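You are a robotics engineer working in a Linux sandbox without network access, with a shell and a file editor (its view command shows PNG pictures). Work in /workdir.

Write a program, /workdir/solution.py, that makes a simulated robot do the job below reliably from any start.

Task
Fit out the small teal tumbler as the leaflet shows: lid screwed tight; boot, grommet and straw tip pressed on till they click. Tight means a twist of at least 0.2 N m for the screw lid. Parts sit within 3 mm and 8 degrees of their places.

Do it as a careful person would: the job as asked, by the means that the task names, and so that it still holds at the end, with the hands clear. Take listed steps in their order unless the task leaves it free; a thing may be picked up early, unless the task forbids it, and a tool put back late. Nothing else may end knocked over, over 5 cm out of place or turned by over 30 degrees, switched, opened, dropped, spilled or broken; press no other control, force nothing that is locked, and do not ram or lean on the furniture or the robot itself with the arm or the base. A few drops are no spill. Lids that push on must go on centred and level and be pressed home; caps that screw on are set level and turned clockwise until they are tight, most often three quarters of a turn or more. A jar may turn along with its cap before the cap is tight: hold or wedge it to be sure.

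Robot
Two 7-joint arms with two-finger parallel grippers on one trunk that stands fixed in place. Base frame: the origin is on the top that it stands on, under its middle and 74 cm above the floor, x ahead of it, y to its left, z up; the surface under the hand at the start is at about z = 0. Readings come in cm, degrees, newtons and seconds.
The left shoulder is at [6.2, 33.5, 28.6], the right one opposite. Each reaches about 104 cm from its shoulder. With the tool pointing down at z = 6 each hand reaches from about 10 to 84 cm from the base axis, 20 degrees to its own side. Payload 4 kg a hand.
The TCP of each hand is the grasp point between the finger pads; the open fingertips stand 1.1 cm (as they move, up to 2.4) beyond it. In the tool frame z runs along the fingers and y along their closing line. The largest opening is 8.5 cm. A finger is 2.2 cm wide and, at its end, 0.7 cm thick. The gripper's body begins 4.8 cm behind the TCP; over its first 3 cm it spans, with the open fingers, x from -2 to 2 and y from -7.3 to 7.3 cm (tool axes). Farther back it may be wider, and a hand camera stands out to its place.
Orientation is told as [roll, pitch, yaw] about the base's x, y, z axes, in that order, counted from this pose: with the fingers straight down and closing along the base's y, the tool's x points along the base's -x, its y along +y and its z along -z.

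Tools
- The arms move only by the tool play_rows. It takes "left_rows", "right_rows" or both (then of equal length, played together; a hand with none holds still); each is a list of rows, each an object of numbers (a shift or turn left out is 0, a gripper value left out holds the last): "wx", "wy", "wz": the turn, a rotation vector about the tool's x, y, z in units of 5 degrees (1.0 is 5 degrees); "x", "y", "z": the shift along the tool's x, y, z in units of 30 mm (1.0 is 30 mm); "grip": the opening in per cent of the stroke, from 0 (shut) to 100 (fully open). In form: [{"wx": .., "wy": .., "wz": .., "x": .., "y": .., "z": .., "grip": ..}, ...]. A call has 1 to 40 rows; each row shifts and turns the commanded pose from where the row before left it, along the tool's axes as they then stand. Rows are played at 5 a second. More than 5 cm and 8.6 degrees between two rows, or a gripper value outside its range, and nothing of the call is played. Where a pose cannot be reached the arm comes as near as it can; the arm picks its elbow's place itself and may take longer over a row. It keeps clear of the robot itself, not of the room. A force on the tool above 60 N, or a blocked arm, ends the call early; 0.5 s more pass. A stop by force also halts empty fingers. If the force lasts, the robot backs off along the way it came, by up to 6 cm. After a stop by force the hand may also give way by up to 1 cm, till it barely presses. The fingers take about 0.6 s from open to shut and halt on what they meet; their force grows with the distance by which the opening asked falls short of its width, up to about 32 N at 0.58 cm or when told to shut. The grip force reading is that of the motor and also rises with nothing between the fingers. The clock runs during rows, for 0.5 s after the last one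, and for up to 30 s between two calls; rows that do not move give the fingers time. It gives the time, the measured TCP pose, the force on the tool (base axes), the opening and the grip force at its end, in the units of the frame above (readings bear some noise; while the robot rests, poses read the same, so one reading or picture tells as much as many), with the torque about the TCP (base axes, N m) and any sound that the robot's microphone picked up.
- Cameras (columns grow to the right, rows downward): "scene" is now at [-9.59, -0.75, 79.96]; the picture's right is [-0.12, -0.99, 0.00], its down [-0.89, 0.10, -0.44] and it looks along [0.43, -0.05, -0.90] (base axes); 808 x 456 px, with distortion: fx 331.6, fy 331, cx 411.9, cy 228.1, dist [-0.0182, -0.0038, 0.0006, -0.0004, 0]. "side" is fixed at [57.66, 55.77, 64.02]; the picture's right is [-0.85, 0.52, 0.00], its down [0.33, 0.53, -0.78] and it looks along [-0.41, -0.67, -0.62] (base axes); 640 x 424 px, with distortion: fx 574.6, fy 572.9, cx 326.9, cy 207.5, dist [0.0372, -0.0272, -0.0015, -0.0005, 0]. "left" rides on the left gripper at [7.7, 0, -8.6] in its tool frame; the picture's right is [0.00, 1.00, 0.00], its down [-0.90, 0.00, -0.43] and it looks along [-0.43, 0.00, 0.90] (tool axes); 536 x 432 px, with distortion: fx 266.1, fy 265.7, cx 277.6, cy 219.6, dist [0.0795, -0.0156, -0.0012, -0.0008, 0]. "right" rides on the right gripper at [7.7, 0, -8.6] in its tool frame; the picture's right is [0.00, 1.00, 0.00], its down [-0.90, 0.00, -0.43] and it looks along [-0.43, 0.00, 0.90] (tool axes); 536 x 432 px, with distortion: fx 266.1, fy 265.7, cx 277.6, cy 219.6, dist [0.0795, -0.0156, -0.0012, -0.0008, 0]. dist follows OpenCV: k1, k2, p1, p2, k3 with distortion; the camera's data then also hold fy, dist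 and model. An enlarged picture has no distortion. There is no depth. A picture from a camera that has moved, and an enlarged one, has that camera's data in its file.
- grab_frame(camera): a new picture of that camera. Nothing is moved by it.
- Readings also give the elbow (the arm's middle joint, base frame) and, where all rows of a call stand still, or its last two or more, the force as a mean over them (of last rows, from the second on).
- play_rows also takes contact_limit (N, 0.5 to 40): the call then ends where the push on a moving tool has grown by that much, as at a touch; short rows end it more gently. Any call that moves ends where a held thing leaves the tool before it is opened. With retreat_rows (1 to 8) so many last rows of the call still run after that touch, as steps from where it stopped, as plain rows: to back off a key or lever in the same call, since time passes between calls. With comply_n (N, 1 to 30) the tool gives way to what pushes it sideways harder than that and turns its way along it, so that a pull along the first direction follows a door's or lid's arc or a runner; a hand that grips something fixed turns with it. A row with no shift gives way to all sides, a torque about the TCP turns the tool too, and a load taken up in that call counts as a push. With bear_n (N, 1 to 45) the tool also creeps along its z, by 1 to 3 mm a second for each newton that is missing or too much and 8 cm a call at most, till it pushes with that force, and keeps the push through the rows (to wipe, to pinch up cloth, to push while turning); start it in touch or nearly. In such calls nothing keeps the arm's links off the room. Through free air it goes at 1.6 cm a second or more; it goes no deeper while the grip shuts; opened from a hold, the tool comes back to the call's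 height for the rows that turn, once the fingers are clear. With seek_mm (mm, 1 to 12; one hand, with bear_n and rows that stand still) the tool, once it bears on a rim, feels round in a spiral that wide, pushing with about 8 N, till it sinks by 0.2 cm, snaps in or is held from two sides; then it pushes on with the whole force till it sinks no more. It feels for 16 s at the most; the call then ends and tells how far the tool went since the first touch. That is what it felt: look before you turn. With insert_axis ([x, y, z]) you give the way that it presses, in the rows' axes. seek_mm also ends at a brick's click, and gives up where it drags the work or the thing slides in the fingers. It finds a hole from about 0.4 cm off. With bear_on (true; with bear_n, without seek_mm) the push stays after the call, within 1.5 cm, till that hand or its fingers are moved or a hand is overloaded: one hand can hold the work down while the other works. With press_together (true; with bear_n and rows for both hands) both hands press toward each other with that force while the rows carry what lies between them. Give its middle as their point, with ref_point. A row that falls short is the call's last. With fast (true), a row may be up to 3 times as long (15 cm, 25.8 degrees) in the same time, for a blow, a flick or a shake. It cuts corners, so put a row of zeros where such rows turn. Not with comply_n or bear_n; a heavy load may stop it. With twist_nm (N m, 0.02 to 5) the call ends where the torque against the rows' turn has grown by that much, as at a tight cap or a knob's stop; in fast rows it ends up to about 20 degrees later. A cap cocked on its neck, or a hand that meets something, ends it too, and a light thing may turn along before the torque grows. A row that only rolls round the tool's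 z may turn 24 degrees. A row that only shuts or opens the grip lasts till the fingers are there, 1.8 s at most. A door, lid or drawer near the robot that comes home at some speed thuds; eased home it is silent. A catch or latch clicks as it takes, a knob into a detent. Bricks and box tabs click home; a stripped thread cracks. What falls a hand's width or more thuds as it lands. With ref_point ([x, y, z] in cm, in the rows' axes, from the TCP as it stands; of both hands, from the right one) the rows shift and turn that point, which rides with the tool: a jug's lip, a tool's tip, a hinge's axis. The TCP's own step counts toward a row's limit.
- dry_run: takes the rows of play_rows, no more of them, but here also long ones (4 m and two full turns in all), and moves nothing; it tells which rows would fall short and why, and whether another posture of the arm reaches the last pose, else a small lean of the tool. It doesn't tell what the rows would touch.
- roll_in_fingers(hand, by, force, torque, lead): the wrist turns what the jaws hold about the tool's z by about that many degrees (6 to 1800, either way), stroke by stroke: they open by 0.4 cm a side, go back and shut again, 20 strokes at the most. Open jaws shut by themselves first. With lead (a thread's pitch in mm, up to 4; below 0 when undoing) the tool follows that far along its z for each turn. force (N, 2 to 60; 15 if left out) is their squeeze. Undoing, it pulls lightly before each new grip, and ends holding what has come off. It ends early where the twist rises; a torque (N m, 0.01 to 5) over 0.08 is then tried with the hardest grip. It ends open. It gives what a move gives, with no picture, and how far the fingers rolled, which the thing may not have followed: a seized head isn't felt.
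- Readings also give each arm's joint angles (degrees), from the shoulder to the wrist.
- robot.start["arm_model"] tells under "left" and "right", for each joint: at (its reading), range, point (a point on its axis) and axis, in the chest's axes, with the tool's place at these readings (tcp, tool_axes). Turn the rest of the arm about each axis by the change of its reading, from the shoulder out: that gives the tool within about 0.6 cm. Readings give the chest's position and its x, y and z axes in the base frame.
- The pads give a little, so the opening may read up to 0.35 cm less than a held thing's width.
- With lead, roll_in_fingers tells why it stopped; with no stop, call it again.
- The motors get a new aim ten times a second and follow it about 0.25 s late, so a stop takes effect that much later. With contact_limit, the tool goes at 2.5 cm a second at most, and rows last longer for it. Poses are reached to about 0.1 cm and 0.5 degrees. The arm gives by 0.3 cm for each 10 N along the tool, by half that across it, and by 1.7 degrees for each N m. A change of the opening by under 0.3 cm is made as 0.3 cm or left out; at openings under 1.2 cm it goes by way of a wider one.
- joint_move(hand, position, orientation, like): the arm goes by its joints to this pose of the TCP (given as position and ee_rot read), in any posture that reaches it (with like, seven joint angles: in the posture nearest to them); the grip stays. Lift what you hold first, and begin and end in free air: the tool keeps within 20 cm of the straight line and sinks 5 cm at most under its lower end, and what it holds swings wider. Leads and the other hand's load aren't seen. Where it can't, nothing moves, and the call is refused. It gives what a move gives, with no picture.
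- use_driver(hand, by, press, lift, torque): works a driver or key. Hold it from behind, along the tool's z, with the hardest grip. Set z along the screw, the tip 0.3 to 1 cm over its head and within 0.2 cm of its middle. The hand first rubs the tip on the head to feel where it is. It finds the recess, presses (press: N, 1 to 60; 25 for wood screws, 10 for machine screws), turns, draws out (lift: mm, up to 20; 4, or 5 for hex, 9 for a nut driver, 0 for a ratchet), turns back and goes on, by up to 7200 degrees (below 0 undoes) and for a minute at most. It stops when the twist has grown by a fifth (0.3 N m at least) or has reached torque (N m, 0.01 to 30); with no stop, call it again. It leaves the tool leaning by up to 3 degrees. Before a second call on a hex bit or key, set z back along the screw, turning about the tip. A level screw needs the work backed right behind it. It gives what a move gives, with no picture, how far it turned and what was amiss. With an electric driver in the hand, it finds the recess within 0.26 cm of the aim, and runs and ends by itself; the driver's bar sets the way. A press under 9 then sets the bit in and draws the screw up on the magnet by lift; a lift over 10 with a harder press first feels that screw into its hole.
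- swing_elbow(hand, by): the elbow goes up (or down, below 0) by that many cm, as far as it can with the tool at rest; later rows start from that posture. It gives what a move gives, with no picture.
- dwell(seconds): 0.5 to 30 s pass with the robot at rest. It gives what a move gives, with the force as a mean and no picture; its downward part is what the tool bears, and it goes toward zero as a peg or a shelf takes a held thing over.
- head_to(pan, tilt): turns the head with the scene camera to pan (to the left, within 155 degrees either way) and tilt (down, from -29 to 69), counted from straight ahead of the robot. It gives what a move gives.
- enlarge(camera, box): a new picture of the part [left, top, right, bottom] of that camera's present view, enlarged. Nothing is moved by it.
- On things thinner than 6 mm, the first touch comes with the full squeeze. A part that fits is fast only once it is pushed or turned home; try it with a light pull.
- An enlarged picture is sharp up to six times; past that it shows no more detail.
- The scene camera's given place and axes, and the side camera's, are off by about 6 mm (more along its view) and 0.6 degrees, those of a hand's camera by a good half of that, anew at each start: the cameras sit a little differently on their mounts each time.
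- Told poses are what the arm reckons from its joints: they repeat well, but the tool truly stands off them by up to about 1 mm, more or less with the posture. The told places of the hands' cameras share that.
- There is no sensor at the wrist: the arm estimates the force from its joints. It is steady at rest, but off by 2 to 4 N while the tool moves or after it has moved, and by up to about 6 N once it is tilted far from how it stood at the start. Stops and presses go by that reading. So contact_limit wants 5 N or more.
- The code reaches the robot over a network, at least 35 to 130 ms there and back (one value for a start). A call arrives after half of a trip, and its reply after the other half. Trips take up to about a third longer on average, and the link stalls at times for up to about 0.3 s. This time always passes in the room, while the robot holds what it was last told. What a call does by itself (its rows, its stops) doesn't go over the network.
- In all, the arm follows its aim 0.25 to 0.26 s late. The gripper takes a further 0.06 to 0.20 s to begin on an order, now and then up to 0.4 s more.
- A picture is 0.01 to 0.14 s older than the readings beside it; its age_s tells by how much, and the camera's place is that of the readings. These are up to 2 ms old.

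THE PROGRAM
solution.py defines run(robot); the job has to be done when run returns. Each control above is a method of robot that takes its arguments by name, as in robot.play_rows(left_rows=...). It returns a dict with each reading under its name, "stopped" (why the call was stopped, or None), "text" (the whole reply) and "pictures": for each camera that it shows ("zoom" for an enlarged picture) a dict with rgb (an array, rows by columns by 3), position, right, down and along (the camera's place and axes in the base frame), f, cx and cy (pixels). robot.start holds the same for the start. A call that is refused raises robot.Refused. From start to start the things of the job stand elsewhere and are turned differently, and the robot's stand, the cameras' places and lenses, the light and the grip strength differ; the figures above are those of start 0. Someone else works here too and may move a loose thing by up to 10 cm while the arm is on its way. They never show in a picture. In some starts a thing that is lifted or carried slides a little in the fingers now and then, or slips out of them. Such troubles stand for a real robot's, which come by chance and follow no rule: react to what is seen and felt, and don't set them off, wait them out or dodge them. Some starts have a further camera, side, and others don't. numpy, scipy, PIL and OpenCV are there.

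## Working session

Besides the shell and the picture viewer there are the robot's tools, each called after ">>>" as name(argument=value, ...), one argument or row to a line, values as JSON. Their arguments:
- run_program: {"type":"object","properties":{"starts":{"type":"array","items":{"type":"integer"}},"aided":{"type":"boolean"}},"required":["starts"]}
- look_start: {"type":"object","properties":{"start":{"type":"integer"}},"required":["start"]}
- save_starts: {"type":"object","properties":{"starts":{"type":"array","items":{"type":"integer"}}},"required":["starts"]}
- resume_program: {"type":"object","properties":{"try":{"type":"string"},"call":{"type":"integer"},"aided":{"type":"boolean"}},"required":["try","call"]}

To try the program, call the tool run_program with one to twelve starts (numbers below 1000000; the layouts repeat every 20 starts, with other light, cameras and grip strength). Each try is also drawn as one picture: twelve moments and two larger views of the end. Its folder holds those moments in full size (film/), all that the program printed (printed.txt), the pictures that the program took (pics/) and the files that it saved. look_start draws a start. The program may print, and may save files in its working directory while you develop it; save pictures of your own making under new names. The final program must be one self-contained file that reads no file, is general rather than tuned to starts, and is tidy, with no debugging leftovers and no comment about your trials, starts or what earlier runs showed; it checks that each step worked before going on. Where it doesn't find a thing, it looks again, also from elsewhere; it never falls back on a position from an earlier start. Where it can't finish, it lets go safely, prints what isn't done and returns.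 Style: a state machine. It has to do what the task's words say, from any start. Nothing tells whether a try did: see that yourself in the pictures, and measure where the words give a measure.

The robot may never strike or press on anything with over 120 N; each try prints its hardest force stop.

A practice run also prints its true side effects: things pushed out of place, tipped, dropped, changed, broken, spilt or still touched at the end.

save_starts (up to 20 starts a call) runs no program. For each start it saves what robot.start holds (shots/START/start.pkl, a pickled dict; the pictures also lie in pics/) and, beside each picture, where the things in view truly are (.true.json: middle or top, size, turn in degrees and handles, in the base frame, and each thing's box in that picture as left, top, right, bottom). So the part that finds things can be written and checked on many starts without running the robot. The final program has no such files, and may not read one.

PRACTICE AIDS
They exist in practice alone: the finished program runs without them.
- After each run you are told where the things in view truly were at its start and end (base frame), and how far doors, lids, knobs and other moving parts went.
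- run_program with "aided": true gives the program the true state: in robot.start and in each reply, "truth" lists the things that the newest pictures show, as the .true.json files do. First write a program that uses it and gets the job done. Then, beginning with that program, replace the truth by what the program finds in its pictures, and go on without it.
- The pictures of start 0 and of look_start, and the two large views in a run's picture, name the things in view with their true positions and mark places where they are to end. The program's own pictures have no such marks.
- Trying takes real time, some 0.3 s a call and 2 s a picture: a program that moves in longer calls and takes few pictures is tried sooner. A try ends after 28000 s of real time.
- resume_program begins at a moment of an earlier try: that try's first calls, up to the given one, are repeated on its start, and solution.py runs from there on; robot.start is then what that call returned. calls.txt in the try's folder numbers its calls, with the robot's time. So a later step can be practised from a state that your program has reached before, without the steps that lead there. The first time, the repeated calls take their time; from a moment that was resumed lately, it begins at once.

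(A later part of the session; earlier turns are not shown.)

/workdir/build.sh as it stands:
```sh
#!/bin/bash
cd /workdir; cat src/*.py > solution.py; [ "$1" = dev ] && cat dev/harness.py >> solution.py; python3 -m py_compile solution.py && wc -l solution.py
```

```bash
cd /workdir; cat src/60_plans.py dev/harness.py
```

```text
# --------------------------------------------------------------------------- planning

SPINS = np.arange(0., 360., 15.)
HANDLE_HEADING = 235.       # toward the robot, where it keeps out of a steadying hand's way
HOVER = 4.5                 # the height from which a part is lined up
STROKE_ANGLE = 240.         # of one turn of the wrist on the lid


def tightness(gap, least, wanted):
    """A cost that grows as a gap shrinks from wanted to least, and forbids less."""
    return np.where(gap < least, np.inf, 3 * np.maximum(0, (wanted - gap) / (wanted - least)) ** 2)


def best_way(arm, runs, costs, solids, travel=1 / 300):
    """The cheapest of some runs of tool poses: its index, first joints and cost."""
    index = np.flatnonzero(np.isfinite(costs))
    if not len(index):
        return None, None, np.inf
    joints, cost = arm.postures(runs[index], solids)
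    cost = cost + costs[index] + travel * np.abs(joints - arm.joints).max(1)
    best = np.argmin(cost)
    return index[best], joints[best], cost[best]


def plan_look(room, arms, point, heights=(7.5, 11., 16.)):
    """The arm, joints and tool pose for a look down on a point."""
    solids = room.solids()
    leans = np.concatenate([np.eye(4)[None], turn('z', SPINS[::3]) @ turn('y', 25)])
    tools = shift(*point) @ pairs(pairs(leans, shift(z=heights)), turn('z', SPINS[::2])) @ HANG
    costs = tightness(gap_to_solids(place_balls(tools, hand_balls(STROKE)), solids + room.trunk()), 1.5, 4.)
    costs += between(tools[:, :3, 2], -UP) / 15 + norm(tools[:, :3, 3] - point, axis=1) / 4
    ways = [(arm, *best_way(arm, tools[:, None], costs, solids)) for arm in arms]
    arm, index, joints, cost = min(ways, key=lambda way: way[3])
    if not np.isfinite(cost):
        raise Trouble('no hand can look there')
    return arm, joints, tools[index]


def headings(room, part):
    """The turns about the vertical at which the part may go on, and their costs."""
    if part.name == 'handle':
        return SPINS, (wrap(SPINS - HANDLE_HEADING) / 45) ** 2
    if part.name == 'daisy':
        return azimuth(room.named['handle'].pose[:3, 0]) + SPINS[::4], np.zeros(6)
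    return SPINS, np.zeros(len(SPINS))


def socket(room, part):
    """The pose of the part's place, and the height above it at which the part enters."""
    if part.name == 'boot':
        return shift(*room.free_spot(4.5, [part])), 0.5
    place = shift(*room.named['boot'].pose[:3, 3]) @ shift(z=part.seat)
    return place, max(other.heights(other.pose).max() for other in room.fitted()) - place[2, 3]


def plan_place(room, arm, part, grasp, hold, place, entry):
    """How an arm that holds the part so can put it on: hovering pose, joints and cost."""
    solids = room.solids(room.fitted() + [part])
    spins, costs = headings(room, part)
    seated = place @ turn('z', spins)
    runs = shift(z=[entry + HOVER, 0.]) @ (seated @ inv(hold))[:, None]
    gap = gap_to_solids(place_balls(runs, hand_balls(grasp.opening)), solids + room.trunk()).min(1)
    if part.name == 'handle':
        gap = np.minimum(gap, gap_to_solids(place_balls(seated, part.balls), solids))
    index, joints, cost = best_way(arm, runs, costs + tightness(gap, 0.3, 2.), solids)
    return (None, None, cost) if index is None else (runs[index, 0], joints, cost)


def ways_to_take(room, arms, part):
    """Every free way to take the part where it lies, cheapest first."""
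    neighbours = [part] + ([room.post] if part.name == 'handle' and part.in_holder() else [])
    if room.fitted() and part.middle()[2] > room.post.heights(room.post.pose).max():
        neighbours += room.fitted()
    solids = room.solids(neighbours)
    near = [solid for solid in solids + room.trunk() if solid.distance(part.middle()) < 40]
    surface = np.column_stack([part.hull, np.zeros(len(part.hull))])[::len(part.hull) // 150 + 1]
    ways = []
    for pose in (part.pose @ flip for flip in part.ways_up()):
        for grasp in part.grasps:
            lean = between((pose @ grasp.tools)[:, :3, 2], -UP)
            index = np.flatnonzero(lean < 62)
            if not len(index):
                continue
            grips, wide = grasp.tools[index], hand_balls(grasp.opening)
            back = fingertip(grasp.opening) + 1.5 - carry(inv(grips), surface[:, :3])[..., 2].min(1)
            runs = (pose @ grips)[:, None] @ shift(z=-np.outer(back, [1, .5, .2, 0]))
            gap = np.minimum(gap_to_solids(place_balls(runs, wide), near).min(1),
                             gap_to_solids(place_balls(runs[:, -1], hand_balls(grasp.width)), near))
            costs = grasp.costs[index] + 6 * ~grasp.fits[index] + (lean[index] / 30) ** 2 + tightness(gap, 0.05, 1.)
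            costs[gap_to_balls(place_balls(grips, wide), surface) < 0.1] = np.inf
            free = np.flatnonzero(np.isfinite(costs))
            for arm in arms if len(free) else ():
                joints, cost = arm.postures(runs[free][:, ::3], solids)
                cost = cost + costs[free] + np.abs(joints - arm.joints).max(1) / 300
                ways += [SimpleNamespace(arm=arm, grasp=grasp, pose=pose, grip=grips[k], fits=grasp.fits[index[k]],
                                         start=runs[k, 0], joints=q, cost=c)
                         for k, q, c in zip(free, joints, cost) if c < 40]
    return sorted(ways, key=lambda way: way.cost)


def plan_pick(room, arms, part, doubts):
    """The best way to take the part so that it can go on, at once or by a change of hands.

    doubts lists the ways that have failed."""
    place, entry = socket(room, part)
    best, least = None, np.inf
    for way in ways_to_take(room, arms, part)[:120]:
        if way.cost >= least - 0.3:
            break
        hold = inv(way.grip)
        cost = way.cost + 3 * sum(norm(way.start - other.start) < 1.5 for other in doubts)
        if way.fits:
            cost += plan_place(room, way.arm, part, way.grasp, hold, place, entry)[2]
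        elif best is None or best.fits or cost + 1 < best.cost:
            takes = ways_to_take_over(room, way.arm, part, way.grasp, hold)
            cost += takes[0].cost if takes else np.inf
        else:
            continue
        if cost < least:
            best, least = way, cost
    return best


def ways_to_take_over(room, giver, part, held_by, hold):
    """The grasps by which the other hand can take the part from the giver and put it on."""
    place, entry = socket(room, part)
    hands = [place_balls(inv(hold), hand_balls(opening)) for opening in (held_by.width, held_by.opening)]
    ways = []
    for flip in part.ways_up():
        for grasp in (grasp for grasp in part.grasps if grasp.fits.any()):
            grips = grasp.tools[grasp.fits]
            runs = (flip @ grips)[:, None] @ shift(z=[-3., -1.5, 0.])
            shut = place_balls(flip @ grips, hand_balls(grasp.width))
            gap = np.min([gap_to_balls(place_balls(runs, hand_balls(grasp.opening)), hands[0]).min(1),
                          gap_to_balls(shut, hands[0]), gap_to_balls(shut, hands[1])], 0)
            costs = grasp.costs[grasp.fits] + tightness(gap, 0.05, 0.8)
            ways += [SimpleNamespace(grasp=grasp, flip=flip, grip=grip, cost=cost)
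                     for grip, cost in zip(grips, costs) if np.isfinite(cost)]
    ways = sorted(ways, key=lambda way: way.cost)[:12]
    for way in ways:
        way.cost += plan_place(room, giver.other, part, way.grasp, inv(way.grip), place, entry)[2]
    return sorted((way for way in ways if np.isfinite(way.cost)), key=lambda way: way.cost)


def plan_meeting(room, giver, standoff):
    """Where two hands can meet over the table, and how the second one takes the part."""
    taker, part, solids = giver.other, giver.part, room.solids()
    chance = np.random.default_rng(2)
    poses = shift(*chance.uniform((27, -12, 14), (40, 12, 32), (5000, 3)).T)
    poses[:, :3, :3] = Rotation.from_quat(chance.normal(size=(5000, 4))).as_matrix()
    poses = poses @ shift(*-part.centre)
    plans = []
    for way in ways_to_take_over(room, giver, part, giver.grasp, giver.hold)[:6]:
        runs = {giver: poses[:, None] @ inv(giver.hold) @ shift(z=[0., -6.]),
                taker: poses[:, None] @ way.flip @ way.grip @ shift(z=[-standoff, 0.])}
        likely = np.flatnonzero(np.all([(run[:, 0, 2, 2] < 0.2) & (run[:, 0, 1, 2] * SIDES[arm.side] < 0.1)
                                        for arm, run in runs.items()], 0))
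        cost = way.cost + poses[likely, 2, 3] / 15 + between(runs[taker][likely, 0, :3, 2], -UP) / 60
        joints = {}
        for arm, run in runs.items():
            joints[arm], more = arm.postures(run[likely], solids)
            cost = cost + more + np.abs(joints[arm] - arm.joints).max(1) / 300
        for k in np.argsort(cost)[:20]:
            hands = [place_balls(runs[arm][likely[k]], arm.tool_balls(None if arm is giver else STROKE)) for arm in runs]
            links = [link_balls(arm.side, joints[arm][k]) for arm in runs]
            gap = min(*(gap_to_solids(hand, solids + room.trunk()).min() for hand in hands),
                      gap_to_balls(*links) - 2, *(gap_to_balls(hands[i], links[1 - i]).min() - 2 for i in (0, 1)))
            plans.append(SimpleNamespace(way=way, cost=cost[k] + tightness(gap, 2., 5.),
                                         poses={arm: runs[arm][likely[k], 0] for arm in runs},
                                         joints={arm: joints[arm][k] for arm in runs}))
    plan = min(plans, key=lambda plan: plan.cost, default=None)
    return plan if plan and np.isfinite(plan.cost) else None


def lid_grips(room, sweep):
    """Runs of tool poses that come down on the lid and turn it clockwise, and their gaps."""
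    lid = room.named['lid']
    grips = shift(*lid.pose[:3, 3]) @ turn('z', SPINS) @ shift(z=0.6 + fingertip(lid.grasps[0].width)) @ HANG
    runs = grips[:, None] @ np.concatenate([shift(z=[-3.5]), turn('z', np.linspace(0, sweep, int(sweep / 40) + 2))])
    solids = room.solids(room.fitted() + [lid]) + room.trunk()
    return runs, gap_to_solids(place_balls(runs, hand_balls(lid.grasps[0].opening)), solids).min(1)


def plan_turn(room, arms, sweep):
    """The arm, joints and tool pose from which the lid can be turned that far."""
    runs, gap = lid_grips(room, sweep)
    solids = room.solids(room.fitted())
    ways = [(arm, *best_way(arm, runs, tightness(gap, 0.5, 2.), solids)) for arm in arms]
    arm, index, joints, cost = min(ways, key=lambda way: way[3])
    return (arm, joints, runs[index, 0]) if np.isfinite(cost) else None


def plan_tightening(room, arms, sweep):
    """One hand round the tumbler's body and the other on its lid, clear of each other."""
    lid, handle = room.named['lid'], room.named['handle']
    solids = room.solids(room.fitted() + [lid])
    clasps = pairs(pairs(shift(z=[5.5, 7., 8.5]), turn('z', np.arange(-110., 111., 10.))), turn('y', [55., 62., 70., 80.]))
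    clasps = shift(*room.named['boot'].pose[:3, 3]) @ pairs(clasps, turn('z', [0., 180.])) @ HANG @ shift(z=-0.9)
    clasps = clasps[:, None] @ shift(z=[-7., -3.5, 0.])
    hands = place_balls(clasps, hand_balls(7.8))
    costs = tightness(gap_to_solids(hands, solids + room.trunk() + handle.solids()[1:]).min(1), 0.6, 2.5)
    costs += tightness(gap_to_solids(hands[:, -1], [solid for part in (room.named['boot'], handle, lid)
                                                    for solid in part.solids()]), 0.3, 1.)
    free = np.flatnonzero(np.isfinite(costs))
    twists, gap = lid_grips(room, sweep)
    turning = place_balls(twists, hand_balls(lid.grasps[0].opening))
    plans = []
    for holder in arms if len(free) else ():
        joints, cost = holder.postures(clasps[free], solids)
        twist_joints, twist_cost = holder.other.postures(twists, solids)
        links = link_balls(holder.other.side, twist_joints)
        for k in np.argsort(cost + costs[free])[:25]:
            body = np.concatenate([hands[free[k], -1], link_balls(holder.side, joints[k])])
            between_arms = np.minimum(gap_to_balls(turning, body).min(1), gap_to_balls(links, body) - 2)
            total = cost[k] + costs[free[k]] + twist_cost + tightness(gap, 0.5, 2.) + tightness(between_arms, 0.8, 3.)
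            j = np.argmin(total)
            plans.append(SimpleNamespace(holder=holder, clasp=clasps[free[k]], clasp_joints=joints[k],
                                         twist=twists[j], twist_joints=twist_joints[j], cost=total[j]))
    plan = min(plans, key=lambda plan: plan.cost, default=None)
    return plan if plan and np.isfinite(plan.cost) else None




# ======================================================================= dev harness
import time as _time, traceback as _tb, sys as _sys, pickle as _pk, zlib as _z
np.set_printoptions(precision=2, suppress=True, linewidth=220)
_LOG = open('log.txt', 'w'); _T = {}; _J = []; _N = [0]; _LAST = {}
_NAME = dict(boot='silicone boot', tumbler='small teal tumbler', handle='ring handle', seal='seal ring', lid='screw lid', grommet='straw grommet', straw='drinking straw', daisy='daisy topper', tip='straw tip')
def _log(*a): print(*a, file=_LOG, flush=True)
_print = print
def print(*a, **k):
    if k: return _print(*a, **k)
    _log('!!', *a); _print(f'[{_N[0]}]', *a)
_call = Link.call
def _c(self, control, **kw):
    r = _call(self, control, **kw); _N[0] += 1; _LAST['r'] = r
    for t in r.get('truth') or []:
        o = _T.get(t['name'])
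        if o and t['name'] in _NAME.values() and norm(np.subtract(o['centre'], t['centre'])) > 1 and _J[0].part.name not in [k for k, v in _NAME.items() if v == t['name']]:
            _log('   MOVED', t['name'], o['centre'], t['centre'], t['tilt'])
        _T[t['name']] = dict(t, n=_N[0])
    h = kw.get('hand') or ('left' if 'left_rows' in kw else 'right' if 'right_rows' in kw else None)
    ex = [l for l in r['text'].split('\n') if l and not l.startswith(('time', 'left_', 'right_', 'chest', 'head pan', 'left joints', 'right joints', 'stopped'))]
    if h:
        o = {k: v for k, v in kw.items() if 'rows' not in k and k not in ('hand', 'position', 'orientation', 'like')}
        rows = kw.get(h + '_rows'); g = f"grip{rows[0]['grip']*.085:.1f}" if rows and 'grip' in rows[0] else f'n{len(rows)}' if rows else 'joint'
        _log(f"  {_N[0]} {h[0]} {g} t={r['time']} p={r[h+'_position']} r={r[h+'_ee_rot']} F={r[h+'_force']} Mz={r[h+'_moment'][2]} w={r[h+'_opening']} {o or ''} {r['stopped'] or ''}", *ex)
    else: _log(f"  {_N[0]} {control} {kw.get('camera','')} {kw.get('box','')}")
    return r
Link.call = _c
def _err(part, pose):
    t = _T.get(_NAME[part.name])
    if not t or pose is None: return f'{part.name}: ' + ('none' if pose is None else f'{part.middle(pose)} tilt {between(pose[:3,2],UP):.0f}')
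    return f"{part.name} at {part.middle(pose)} err {part.middle(pose)-t['centre']} tilt {between(pose[:3,2],UP):.1f}/{t['tilt']} age {_N[0]-t['n']}"
_pol = Fit.polish; _FITS = []
def _p(self):
    _pol(self); f = _sys._getframe(1); name = f.f_code.co_name
    if name == 'refit': f = f.f_back; name = f.f_code.co_name + ':' + _sys._getframe(1).f_locals['thing'].name
    if not name.startswith(('<', 'find')): _log(f'     fit {name} score {self.score:.2f} shown {self.shown:.2f} step {self.step[:3]} {np.degrees(self.step[3:])}'); _draw(self, name)
    return self
Fit.polish = _p
def _draw(fit, name):
    for v in fit.views:
        if not hasattr(v, 'im'): v.im = v.rgb.astype(np.uint8)[..., ::-1].copy(); v.k = 0
        P, px, _, w = v.outline(fit.bodies_in(v), 5 / v.scale(fit.axes[:3, 3])); s = v.shows(P, fit.screens)
        for q in px[s]: cv2.circle(v.im, (int(round(q[0])), int(round(q[1]))), 1, ((0, 0, 255), (0, 255, 0), (255, 80, 0), (0, 220, 255))[v.k % 4], -1)
        v.k += 1; cv2.imwrite(f'fit_{v.n:04d}.jpg', v.im)
_look = Camera.look
def _l(self, *a, **k):
    v = _look(self, *a, **k); v.n = _N[0]
    _pk.dump(dict(camera=v.camera, cast=self.cast, f=v.focal, middle=v.middle, truth=dict(_T), tools={a.side: (a.pose, a.opening, a.hold if a.part else None) for a in _J[0].arms},
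                  poses={t.name + str(i) * (t.name == 'board'): t.pose for i, t in enumerate(_J[0].room.fixtures + _J[0].room.parts)}), open(f'view_{v.n:04d}.pkl', 'wb'))
    return v
Camera.look = _l
_lf = Room.look_for
def _f(self, part, views, *a, **k):
    f = _lf(self, part, views, *a, **k); _log('     look_for', f'{f.merit:.2f} ' + _err(part, f.pose) if f else part.name + ' nothing')
    if f: _draw(f, '')
    return f
Room.look_for = _f
def _wrap(name):
    f = getattr(Job, name)
    def g(self, *a):
        t = _time.process_time(); _log(f'== {name} {self.part.name} [{_N[0]}]')
        try: return f(self, *a)
        finally:
            arm = self.arm; _log(f'   after {name} cpu {_time.process_time()-t:.1f}:', _err(self.part, arm.pose @ arm.hold if arm.part else self.part.pose))
    setattr(Job, name, g)
for _s in State:
    if _s is not State.END: _wrap(_s.name.lower())
_sp = Job.see_place
def _spl(self, *a):
    _sp(self, *a); arm = self.arm; top = self.room.fitted()[-1]
    _log('     held', _err(self.part, arm.pose @ arm.hold), '| top', _err(top, top.pose))
Job.see_place = _spl
def run(robot):
    job = Job(robot); _J.append(job)
    try: job.run()
    except Exception: _log(_tb.format_exc()); _print(_tb.format_exc()[-600:])
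    _print(f'cpu {_time.process_time():.0f}')
```

```bash
cd /workdir; cat src/70_job.py
```

```text
# --------------------------------------------------------------------------- the job

State = enum.Enum('State', 'PREPARE SURVEY SEARCH NEXT INSPECT PICK HAND_OVER LINE_UP INSERT PRESS '
                           'RUN_DOWN TIGHTEN CHECK LAY_DOWN RECOVER FINISH GIVE_UP END')
PATIENCE = 9                # troubles with one part before the job is given up
LID_START = 0.45            # how far above its place the lid sits on the thread's start
TWISTS = (0.3, 0.45)        # N m, with a margin over the 0.2 that the lid needs


class Job:
    """The state machine. Each state is a method that returns the next state."""

    def __init__(self, robot):
        self.link, self.room = Link(robot), Room()
        self.arms = [Arm(self.link, side, self.room) for side in SIDES]
        self.arms[0].other, self.arms[1].other = self.arms[::-1]
        self.scene = None
        self.part = self.room.parts[0]      # the part in work ...
        self.arm = self.arms[0]             # ... and the arm that works on it
        self.place = None                   # where the lined-up part is to go
        self.entry = 0.
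        self.clicks = 0                     # clicks heard before this part came near its place
        self.tight = False
        self.troubles = 0
        self.doubts = []

    def run(self):
        state = State.PREPARE
        while state is not State.END:
            try:
                state = getattr(self, state.name.lower())()
            except Trouble as trouble:
                print(f'{self.part.name}: {trouble}')
                self.troubles += 1
                if state in (State.GIVE_UP, State.FINISH):
                    state = State.END
                else:
                    state = State.GIVE_UP if self.troubles > PATIENCE else State.RECOVER
        left = [part.name for part in self.room.parts if not part.fitted]
        print('Not done: ' + ', '.join(left) if left else 'The tumbler is fitted out.')

    # ---- getting to know the table

    def prepare(self):
        self.link.call('head_to', pan=0, tilt=64)
        self.scene = Camera(self.link, 'scene')
        for arm in self.arms:
            arm.rest()
        for arm in self.arms:
            arm.calibrate()
        return State.SURVEY

    def scene_view(self, x, y, reach):
        return self.scene.look(self.scene.first_place, around(np.array([x, y, 2.]), reach), 6.)

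    def survey(self):
        """Finds what is missing with the scene camera."""
        room = self.room
        for arm in self.arms:
            arm.rest()
        whole = self.scene_view(42, 0, np.array([38, 60, 0]))
        if any(thing.pose is None for thing in room.fixtures):
            room.find_fixtures(whole)
        room.register(whole)
        self.scene.error = inv(self.scene.first_place) @ whole.camera
        views = [self.scene_view(29, y, np.array([19, 30, 0])) for y in (21, -21)]
        if room.fitted() and not room.find_cup(views):
            raise Trouble('the tumbler is not seen standing')
        held = [arm.part for arm in self.arms]
        room.survey(views, [part for part in room.parts if not part.fitted and part not in held])
        return State.NEXT

    def search(self):
        """Looks for the part from above, all over the table, with the hand cameras."""
        for x, y in ((24, 0), (24, 22), (24, -22), (42, 0), (42, 24), (42, -24), (28, 42), (28, -42), (14, 12), (14, -12)):
            arm = self.look_down(np.array([x, y, 0.]), (17., 22., 28.))
            view = arm.look(around(np.array([x, y, 0.]), 13.))
            fit = self.room.look_for(self.part, [view], self.part.rests)
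            if fit and fit.merit > 0.45:
                self.room.note(self.part, fit.pose)
                return State.INSPECT
        self.room.mistakes.clear()
        raise Trouble('it is nowhere to be seen')

    def look_down(self, point, heights=(7.5, 11., 16.)):
        arm, joints, tool = plan_look(self.room, self.arms, point, heights)
        arm.other.rest()
        arm.travel(joints, tool)
        return arm

    def next(self):
        left = [part for part in self.room.parts if not part.fitted]
        if not left:
            return State.FINISH
        if left[0] is not self.part:
            self.part, self.troubles, self.doubts = left[0], 0, []
        if self.arm.part:
            return State.LINE_UP
        return State.SEARCH if self.part.pose is None else State.INSPECT

    def inspect(self):
        """Measures from above how the part lies."""
        room, part = self.room, self.part
        middle = part.middle()
        self.arm = arm = self.look_down(np.r_[middle[:2], part.heights(part.pose).max()])
        arm.grip(STROKE)
        wide = arm.look(around(middle, part.radius + 6))
        room.review(wide, middle, [part])
        for reach in (3., 13.):
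            fit = room.look_for(part, [wide], part.rests, (middle, reach), count=6)
            if fit and fit.merit > 0.45:
                break
        else:
            room.mistakes.append((part, middle))
            part.pose = None
            raise Trouble('it is not where it was seen')
        room.note(part, room.settled(part, fit).pose)
        if part.name == 'boot' and self.boot_is_ready():
            part.pose, part.fitted = upright(part.pose, 0.), True
            return State.NEXT
        return State.PICK

    def boot_is_ready(self):
        """Does the boot stand on the table, with room to work all round?"""
        boot = self.part
        x, y, z = spot = boot.pose[:3, 3]
        level = between(boot.pose[:3, 2], UP) < 5 and abs(z) < 0.5
        return level and 15 < x < 38 and abs(y) < 22 and self.room.crowding(spot, 3., [boot]) < 0.5

    # ---- taking a part

    def pick(self):
        room, part = self.room, self.part
        way = plan_pick(room, self.arms, part, self.doubts)
        if way is None:
            raise Trouble('no hand can take it')
        self.doubts.append(way)
        self.arm = arm = way.arm
        arm.other.rest()
        arm.grip(way.grasp.opening)
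        arm.travel(way.joints, way.start)
        view = arm.look(around(carry(way.pose, part.hull), 1.))
        fit = refit(part, way.pose, [view], (.3, .3, .08, 2., 2., 2.), room.screens([part]), 2000)
        if fit.merit < 0.35:
            raise Trouble('it has moved')
        tool = fit.pose @ way.grip
        part.pose = fit.pose
        arm.move(tool @ shift(z=-norm(way.start[:3, 3] - tool[:3, 3])))
        arm.move(tool, step=0.5, contact_limit=7)
        arm.take(part, way.grasp, inv(arm.pose) @ fit.pose)
        lift = self.way_out(arm)
        part.pose = None
        arm.move(shift(*lift) @ arm.aim, step=0.5, contact_limit=15)
        if not arm.holds():
            raise Trouble('it slipped out of the fingers')
        return State.LINE_UP if way.fits else State.HAND_OVER

    def way_out(self, arm):
        """The lift that keeps the part and the hand farthest from their neighbours."""
        lifts = np.concatenate([[4 * UP], spin(np.tile([1.5, 4.], (8, 1)), np.arange(8) * np.pi / 4)])
        if arm.part.in_holder():
            return lifts[0]
        steps = shift(*np.moveaxis(lifts[:, None] * np.array([.3, .6, 1.])[:, None], -1, 0))
        gaps = gap_to_solids(place_balls(steps @ arm.pose, arm.tool_balls()), self.room.solids([arm.part]))
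        return lifts[np.argmax(np.minimum(gaps, 1.).mean(1) + 0.1 * (lifts[:, 0] ** 2 + lifts[:, 1] ** 2 == 0))]

    def hand_over(self):
        """The other hand takes the part by its top."""
        giver, taker, part = self.arm, self.arm.other, self.part
        giver.see_hold([giver.look(around(carry(giver.pose @ giver.hold, part.hull), 1.))])
        plan = plan_meeting(self.room, giver, 5.)
        if plan is None:
            return State.LAY_DOWN
        giver.travel(plan.joints[giver], plan.poses[giver])
        taker.grip(plan.way.grasp.opening)
        taker.travel(plan.joints[taker], plan.poses[taker])
        if not giver.holds():
            raise Trouble('it slipped out of the fingers')
        giver.see_hold([taker.look(around(carry(giver.pose @ giver.hold, part.hull), 1.))])
        pose = giver.pose @ giver.hold @ plan.way.flip
        taker.move(pose @ plan.way.grip @ shift(z=-3))
        taker.move(pose @ plan.way.grip, step=0.5, contact_limit=8)
        taker.take(part, plan.way.grasp, inv(taker.pose) @ pose)
        self.arm = taker
        giver.let_go()
        giver.back_off(6)
        return State.LINE_UP

    # ---- putting it on

    def line_up(self):
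        """Brings the part over its place, and corrects for what the camera shows."""
        room, arm, part = self.room, self.arm, self.part
        arm.other.rest()
        self.place, self.entry = socket(room, part)
        hover, joints, cost = plan_place(room, arm, part, arm.grasp, arm.hold, self.place, self.entry)
        if not np.isfinite(cost) or between(arm.hold[:3, 2], -UP) > 40:
            return State.HAND_OVER
        self.place = self.place @ turn('z', azimuth((hover @ arm.hold)[:3, 0]))
        self.clicks = self.link.clicks
        arm.travel(joints, hover)
        for gap in (HOVER, 1.2):
            arm.move(self.tool_over(self.entry + gap))
            if not arm.holds():
                raise Trouble('it slipped out of the fingers')
            mouth = self.place[:3, 3] + self.entry * UP
            view = arm.look(np.r_[around(carry(arm.pose @ arm.hold, part.hull), 0.6), around(mouth - UP, 3.5)])
            arm.see_hold([view])
            if room.fitted():
                self.see_place(view, arm.load(), 0.6 if gap == HOVER else 0.15)
        return State.INSERT

    def tool_over(self, height):
        return shift(z=height) @ self.place @ inv(self.arm.hold)

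    def see_cup(self, view, screens, slack):
        """Corrects the tumbler's place by a hand camera's view."""
        cup = self.room.cup()
        axes = shift(*cup.pose[:2, 3], min(cup.heights(cup.pose).max(), 14.))
        fit = Fit(cup.bodies, cup.pose, [view], axes, (slack, slack, .03, .3, .3, 15 * slack), screens).search().polish()
        if fit.score < 0.4:
            raise Trouble('the tumbler is not where it was')
        self.room.move_cup(shift(*fit.step[:2]) @ cup.pose @ turn('z', np.degrees(fit.step[5])))

    def see_place(self, view, screens, slack):
        self.see_cup(view, screens, slack)
        straw = self.room.named['straw']
        top = self.room.named['boot'].pose[:3, 3]
        if straw.fitted:
            axes = shift(*top[:2], self.room.named['grommet'].middle()[2])
            fit = Fit(straw.bodies, straw.pose, [view], axes, (.02, .02, .04, 1.5, 1.5, 0.), screens).search().polish()
            if fit.score > 0.5:
                straw.pose = fit.pose
            top = carry(straw.pose, straw.top * UP[None])[0]
        self.place[:2, 3] = top[:2]

    def height(self):
        """How far the held part is above its place."""
        return (self.arm.pose @ self.arm.hold)[2, 3] - self.place[2, 3]

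    def insert(self):
        """Lowers the part till it bears, and presses a push fit home."""
        arm, part = self.arm, self.part
        arm.move(self.tool_over(self.entry + 0.4))
        first_touch = LID_START if part.name == 'lid' else 0.5 if part.click is not None else 0.
        if self.entry > 2.5:
            arm.glide(self.tool_over(self.entry - 1.), step=0.2, contact_limit=6)
            if self.height() < self.entry - 0.6:
                arm.glide(self.tool_over(first_touch + 0.7), step=0.5, contact_limit=6)
        arm.glide(self.tool_over(-0.4), step=0.2, contact_limit=6)
        if not arm.holds():
            raise Trouble('it slipped out of the fingers')
        if self.height() > first_touch + 0.35:
            raise Trouble('it does not go in')
        if part.click is not None:
            self.push(arm, 24.)
        part.pose = shift(z=first_touch * (self.link.clicks == self.clicks)) @ self.place
        arm.let_go()
        arm.glide(shift(z=max(4., self.entry + 2) if part.top < 10 else 4.) @ arm.aim, step=1.)
        return State.INSPECT if part.name == 'boot' else State.CHECK

    def push(self, arm, most):
        """Presses down in small steps till the click comes."""
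        for _ in range(14):
            if self.link.clicks > self.clicks or arm.reading('force')[2] > most:
                break
            arm.glide(shift(z=-0.12) @ arm.aim)

    def press(self):
        """Presses a push fit home with the fingertips on its top."""
        arm, part = self.arm, self.part
        opening = max(0., 2 * part.click - PAD_THICKNESS)
        tools = shift(*part.pose[:3, 3]) @ shift(z=part.top + fingertip(opening)) @ turn('z', SPINS) @ HANG
        runs = shift(z=[2., -1.]) @ tools[:, None]
        index, joints, _ = best_way(arm, runs, 0 * SPINS, self.room.solids(self.room.fitted() + [part]), 1 / 50)
        if index is None:
            raise Trouble('no hand can press it')
        arm.grip(opening)
        arm.travel(joints, runs[index, 0])
        arm.glide(runs[index, 1], step=0.2, contact_limit=6)
        self.push(arm, 36.)
        arm.move(runs[index, 0])
        if self.link.clicks == self.clicks:
            raise Trouble('it does not click')
        part.pose = self.place
        return State.CHECK

    def check(self):
        """Looks whether the part sits as it should."""
        room, part = self.room, self.part
        self.arm = arm = self.look_down(np.r_[part.pose[:2, 3], max(part.heights(part.pose).max(), self.place[2, 3] + self.entry)], (5., 8., 12.))
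        top = carry(part.pose, part.top * UP[None])[0]
        view = arm.look(around(top - UP, max(4., min(part.radius + 1, 6.5))))
        before = room.named['boot'].pose[:3, 3]
        self.see_cup(view, part.figure(), 0.3)
        self.place[:2, 3] = room.named['boot'].pose[:2, 3]
        guess = shift(*room.named['boot'].pose[:3, 3] - before) @ part.pose
        fit = refit(part, guess, [view], (.06, .06, .3, 3., 3., 10.), room.screens([part]), 2000)
        rise, lean = fit.pose[2, 3] - self.place[2, 3], between(fit.pose[:3, 2], UP)
        part.pose = fit.pose
        if fit.merit < 0.35 or lean > 6 or rise > 0.8:
            raise Trouble('it does not sit in its place')
        if part.click is not None and self.link.clicks == self.clicks:
            return State.PRESS
        if part.name == 'lid' and not self.tight:
            return State.RUN_DOWN if rise > 0.2 else State.TIGHTEN
        if rise > 0.28:
            raise Trouble('it sits too high')
        part.pose, part.fitted = upright(shift(*self.place[:3, 3] - fit.pose[:3, 3]) @ fit.pose, self.place[2, 3]), True
        return State.NEXT

    # ---- the lid

    def run_down(self, strokes=2, sweep=STROKE_ANGLE):
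        """Screws the lid down, bearing on it; the tumbler turns along at the end."""
        room, lid = self.room, self.part
        for _ in range(strokes):
            way = plan_turn(room, self.arms, sweep)
            if way is None:
                raise Trouble('no hand can turn it')
            arm, joints, start = way
            arm.other.rest()
            arm.grip(lid.grasps[0].opening)
            arm.travel(joints, start)
            self.onto_lid(arm)
            arm.take(lid, lid.grasps[0], inv(arm.pose) @ lid.pose)
            arm.play([{'wz': 2.}] * int(sweep / 10), bear_n=8)
            arm.aim = arm.pose
            lid.pose = shift(z=max(-LID_START / 2, self.place[2, 3] - lid.pose[2, 3])) @ lid.pose
            arm.let_go()
            arm.back_off(3.5)
        self.see_handle(arm)
        return State.TIGHTEN

    def onto_lid(self, arm):
        """Looks at the lid from just above it and comes down round it."""
        lid = self.part
        fit = refit(lid, lid.pose, [arm.look(around(lid.middle(), 4.))], (.4, .4, .05, .5, .5, 0.), tries=2000)
        if fit.merit < 0.35:
            raise Trouble('the tumbler is not where it was')
        change = shift(*fit.step[:2])
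        lid.pose = change @ lid.pose
        self.room.move_cup(change @ self.room.cup().pose)
        goal = arm.aim @ shift(z=3.5)
        goal[:2, 3] = lid.pose[:2, 3]
        arm.move(goal @ shift(z=-2.5))
        arm.move(goal, step=0.5, contact_limit=7)

    def see_handle(self, arm):
        """Finds where the handle points after the tumbler may have turned."""
        room, handle = self.room, self.room.named['handle']
        others = [body for part in room.fitted() + [self.part] if part is not handle for body in part.figure()]
        poses = shift(*handle.pose[:3, 3]) @ turn('z', np.arange(0., 360., 12.))
        for _ in range(3):
            arm.glide(shift(z=3) @ arm.aim)
            view = arm.look(around(handle.pose[:3, 3] - 2 * UP, 7.))
            fits = [Fit(handle.bodies[1:], pose, [view], shift(*pose[:3, 3]), (.05, .05, .05, .3, .3, 4.),
                        others + moved(handle.bodies[:1], pose)).search(100).polish() for pose in poses]
            best = max(fits, key=lambda fit: fit.score * min(fit.shown, 0.6))
            if best.score > 0.5 and best.shown > 0.25:
                handle.pose = upright(best.pose, handle.pose[2, 3])
                return
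            arm.move(arm.aim @ turn('z', -100))
        raise Trouble('the handle is not in sight')

    def tighten(self):
        """One hand steadies the tumbler while the other twists the lid tight."""
        room, lid, sweep = self.room, self.part, 48.
        plan = plan_tightening(room, self.arms, sweep)
        if plan is None:
            self.troubles += 1
            return State.GIVE_UP if self.troubles > PATIENCE else self.run_down(1, 70.)
        holder, turner = plan.holder, plan.holder.other
        holder.rest()
        turner.grip(lid.grasps[0].opening)
        turner.travel(plan.twist_joints, plan.twist[0])
        before = lid.pose[:3, 3]
        self.onto_lid(turner)
        clasp = shift(*lid.pose[:3, 3] - before) @ plan.clasp
        holder.grip(7.8)
        holder.travel(plan.clasp_joints, plan.clasp[0])
        holder.move(clasp[-1], step=0.5, contact_limit=8)
        if abs(holder.grip(0) - 5.7) > 0.5:
            raise Trouble('the steadying hand missed the tumbler')
        start = turner.aim
        for _ in range(12):
            turner.take(lid, lid.grasps[0], inv(turner.pose) @ lid.pose)
            self.tight = bool(turner.play([{'wz': 0.4}] * int(sweep / 2 - 6), twist_nm=TWISTS[0])['stopped'])
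            if self.tight:
                turner.play([{'wz': 0.4}] * 6, twist_nm=TWISTS[1])
            turner.aim = turner.pose
            turner.let_go()
            if self.tight:
                break
            turner.move(start)
        holder.grip(7.8)
        holder.back_off(7)
        turner.back_off(4)
        holder.rest()
        if not self.tight:
            raise Trouble('it does not get tight')
        lid.pose = shift(*lid.pose[:2, 3], self.place[2, 3])
        return State.CHECK

    # ---- when something has gone wrong

    def lay_down(self):
        """Puts the held part down at a free place, as it is held."""
        arm, part = self.arm, self.arm.part
        spot = self.room.free_spot(min(part.radius, 6.) + 2, [], (30., 18. * SIDES[arm.side]))
        tools = turn('z', SPINS) @ HANG
        held = carry(tools @ arm.hold, part.hull)
        lowest = np.minimum(held[..., 2].min(1), -fingertip(arm.opening) - 0.2)
        tools = shift(*(spot - np.column_stack([held[..., :2].mean(1), lowest])).T) @ tools
        runs = shift(z=[5., -0.3]) @ tools[:, None]
        solids = self.room.solids()
        gap = gap_to_solids(place_balls(shift(z=2.) @ tools, arm.tool_balls()), solids + self.room.trunk())
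        index, joints, _ = best_way(arm, runs, tightness(gap, 0., 2.), solids)
        if index is None:
            raise Trouble('there is no place to put it down')
        arm.other.rest()
        arm.travel(joints, runs[index, 0])
        arm.glide(runs[index, 1], step=0.25, contact_limit=6)
        part.pose = arm.pose @ arm.hold
        arm.let_go()
        arm.back_off(5)
        return State.INSPECT

    def recover(self):
        """Frees the hands, and looks at the table afresh."""
        for arm in self.arms:
            arm.aim = arm.pose
            if arm.part and not arm.holds():
                arm.part.pose, arm.part = None, None
            if not arm.part:
                arm.grip(max(arm.opening + 1.5, 3.))
        for arm in sorted(self.arms, key=lambda arm: arm.pose[2, 2], reverse=True):
            if arm.gaps(arm.joints, self.room.solids()) < 2:
                arm.back_off(4)
        if any(arm.camera is None for arm in self.arms):
            return State.PREPARE
        return State.SURVEY

    def finish(self):
        for arm in self.arms:
            arm.rest()
        return State.END

    def give_up(self):
        self.recover()
        if self.arm.part:
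            self.lay_down()
        return State.FINISH


def run(robot):
    Job(robot).run()
```

```bash
cd /workdir; ./build.sh dev; grep -n "def run" solution.py
```

```text
2085 solution.py
1576:    def run(self):
1863:    def run_down(self, strokes=2, sweep=STROKE_ANGLE):
2005:def run(robot):
2081:def run(robot):
```

>>> run_program(
  starts=[0],
  aided=true,
)

```text
start 0: the program ran to its end; ended at 187 s after 103 calls; force stops 0; side effects: none; picture: runs/018_start0/film.png
truly, at the start (base frame, cm): silicone boot middle [21.5, -1.5, 1.3], turned -82.0 degrees; ring handle middle [23.3, 15.6, 5.9], turned -69.0 degrees; seal ring middle [20.3, 25.0, 2.9], turned -69.0 degrees; drinking straw middle [32.9, -24.4, 9.1], turned -108.0 degrees; daisy topper middle [23.8, -16.8, 3.2], turned -108.0 degrees; small teal tumbler middle [35.5, 17.6, 4.6], turned -57.0 degrees; screw lid middle [32.1, -15.8, 2.8], turned -73.0 degrees; straw grommet middle [25.4, -11.6, 2.0], turned -108.0 degrees; straw tip middle [22.1, -22.1, 3.9], turned -108.0 degrees; tumbler leaflet middle [54.3, -0.3, 13.3], turned -91.0 degrees; cup parts board middle [27.6, 21.1, 4.6], turned -69.0 degrees; lid parts board middle [29.5, -18.6, 1.7], turned -108.0 degrees
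truly, at the end (base frame, cm): silicone boot middle [18.1, 0.1, 1.3], turned 8.0 degrees; ring handle middle [23.3, 15.6, 5.9], turned -69.0 degrees; seal ring middle [20.3, 25.0, 2.9], turned -69.0 degrees; drinking straw middle [32.9, -24.4, 9.1], turned -108.0 degrees; daisy topper middle [23.8, -16.8, 3.2], turned -108.0 degrees; small teal tumbler middle [35.5, 17.6, 4.6], turned -57.0 degrees; screw lid middle [32.1, -15.8, 2.8], turned -73.0 degrees; straw grommet middle [25.4, -11.6, 2.0], turned -108.0 degrees; straw tip middle [22.1, -22.1, 3.9], turned -108.0 degrees; cup parts board middle [27.6, 21.1, 4.6], turned -69.0 degrees; lid parts board middle [29.5, -18.6, 1.7], turned -108.0 degrees
[41] boot: the boot is not seen in the fingers
[51] boot: the boot is not seen in the fingers
[56] boot: the boot is not seen in the fingers
[61] boot: the boot is not seen in the fingers
[66] boot: the boot is not seen in the fingers
[71] boot: the boot is not seen in the fingers
[76] boot: the boot is not seen in the fingers
[81] boot: the boot is not seen in the fingers
[86] boot: the boot is not seen in the fingers
[91] boot: the boot is not seen in the fingers
[103] Not done: boot, tumbler, handle, seal, lid, grommet, straw, daisy, tip
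cpu 85
```

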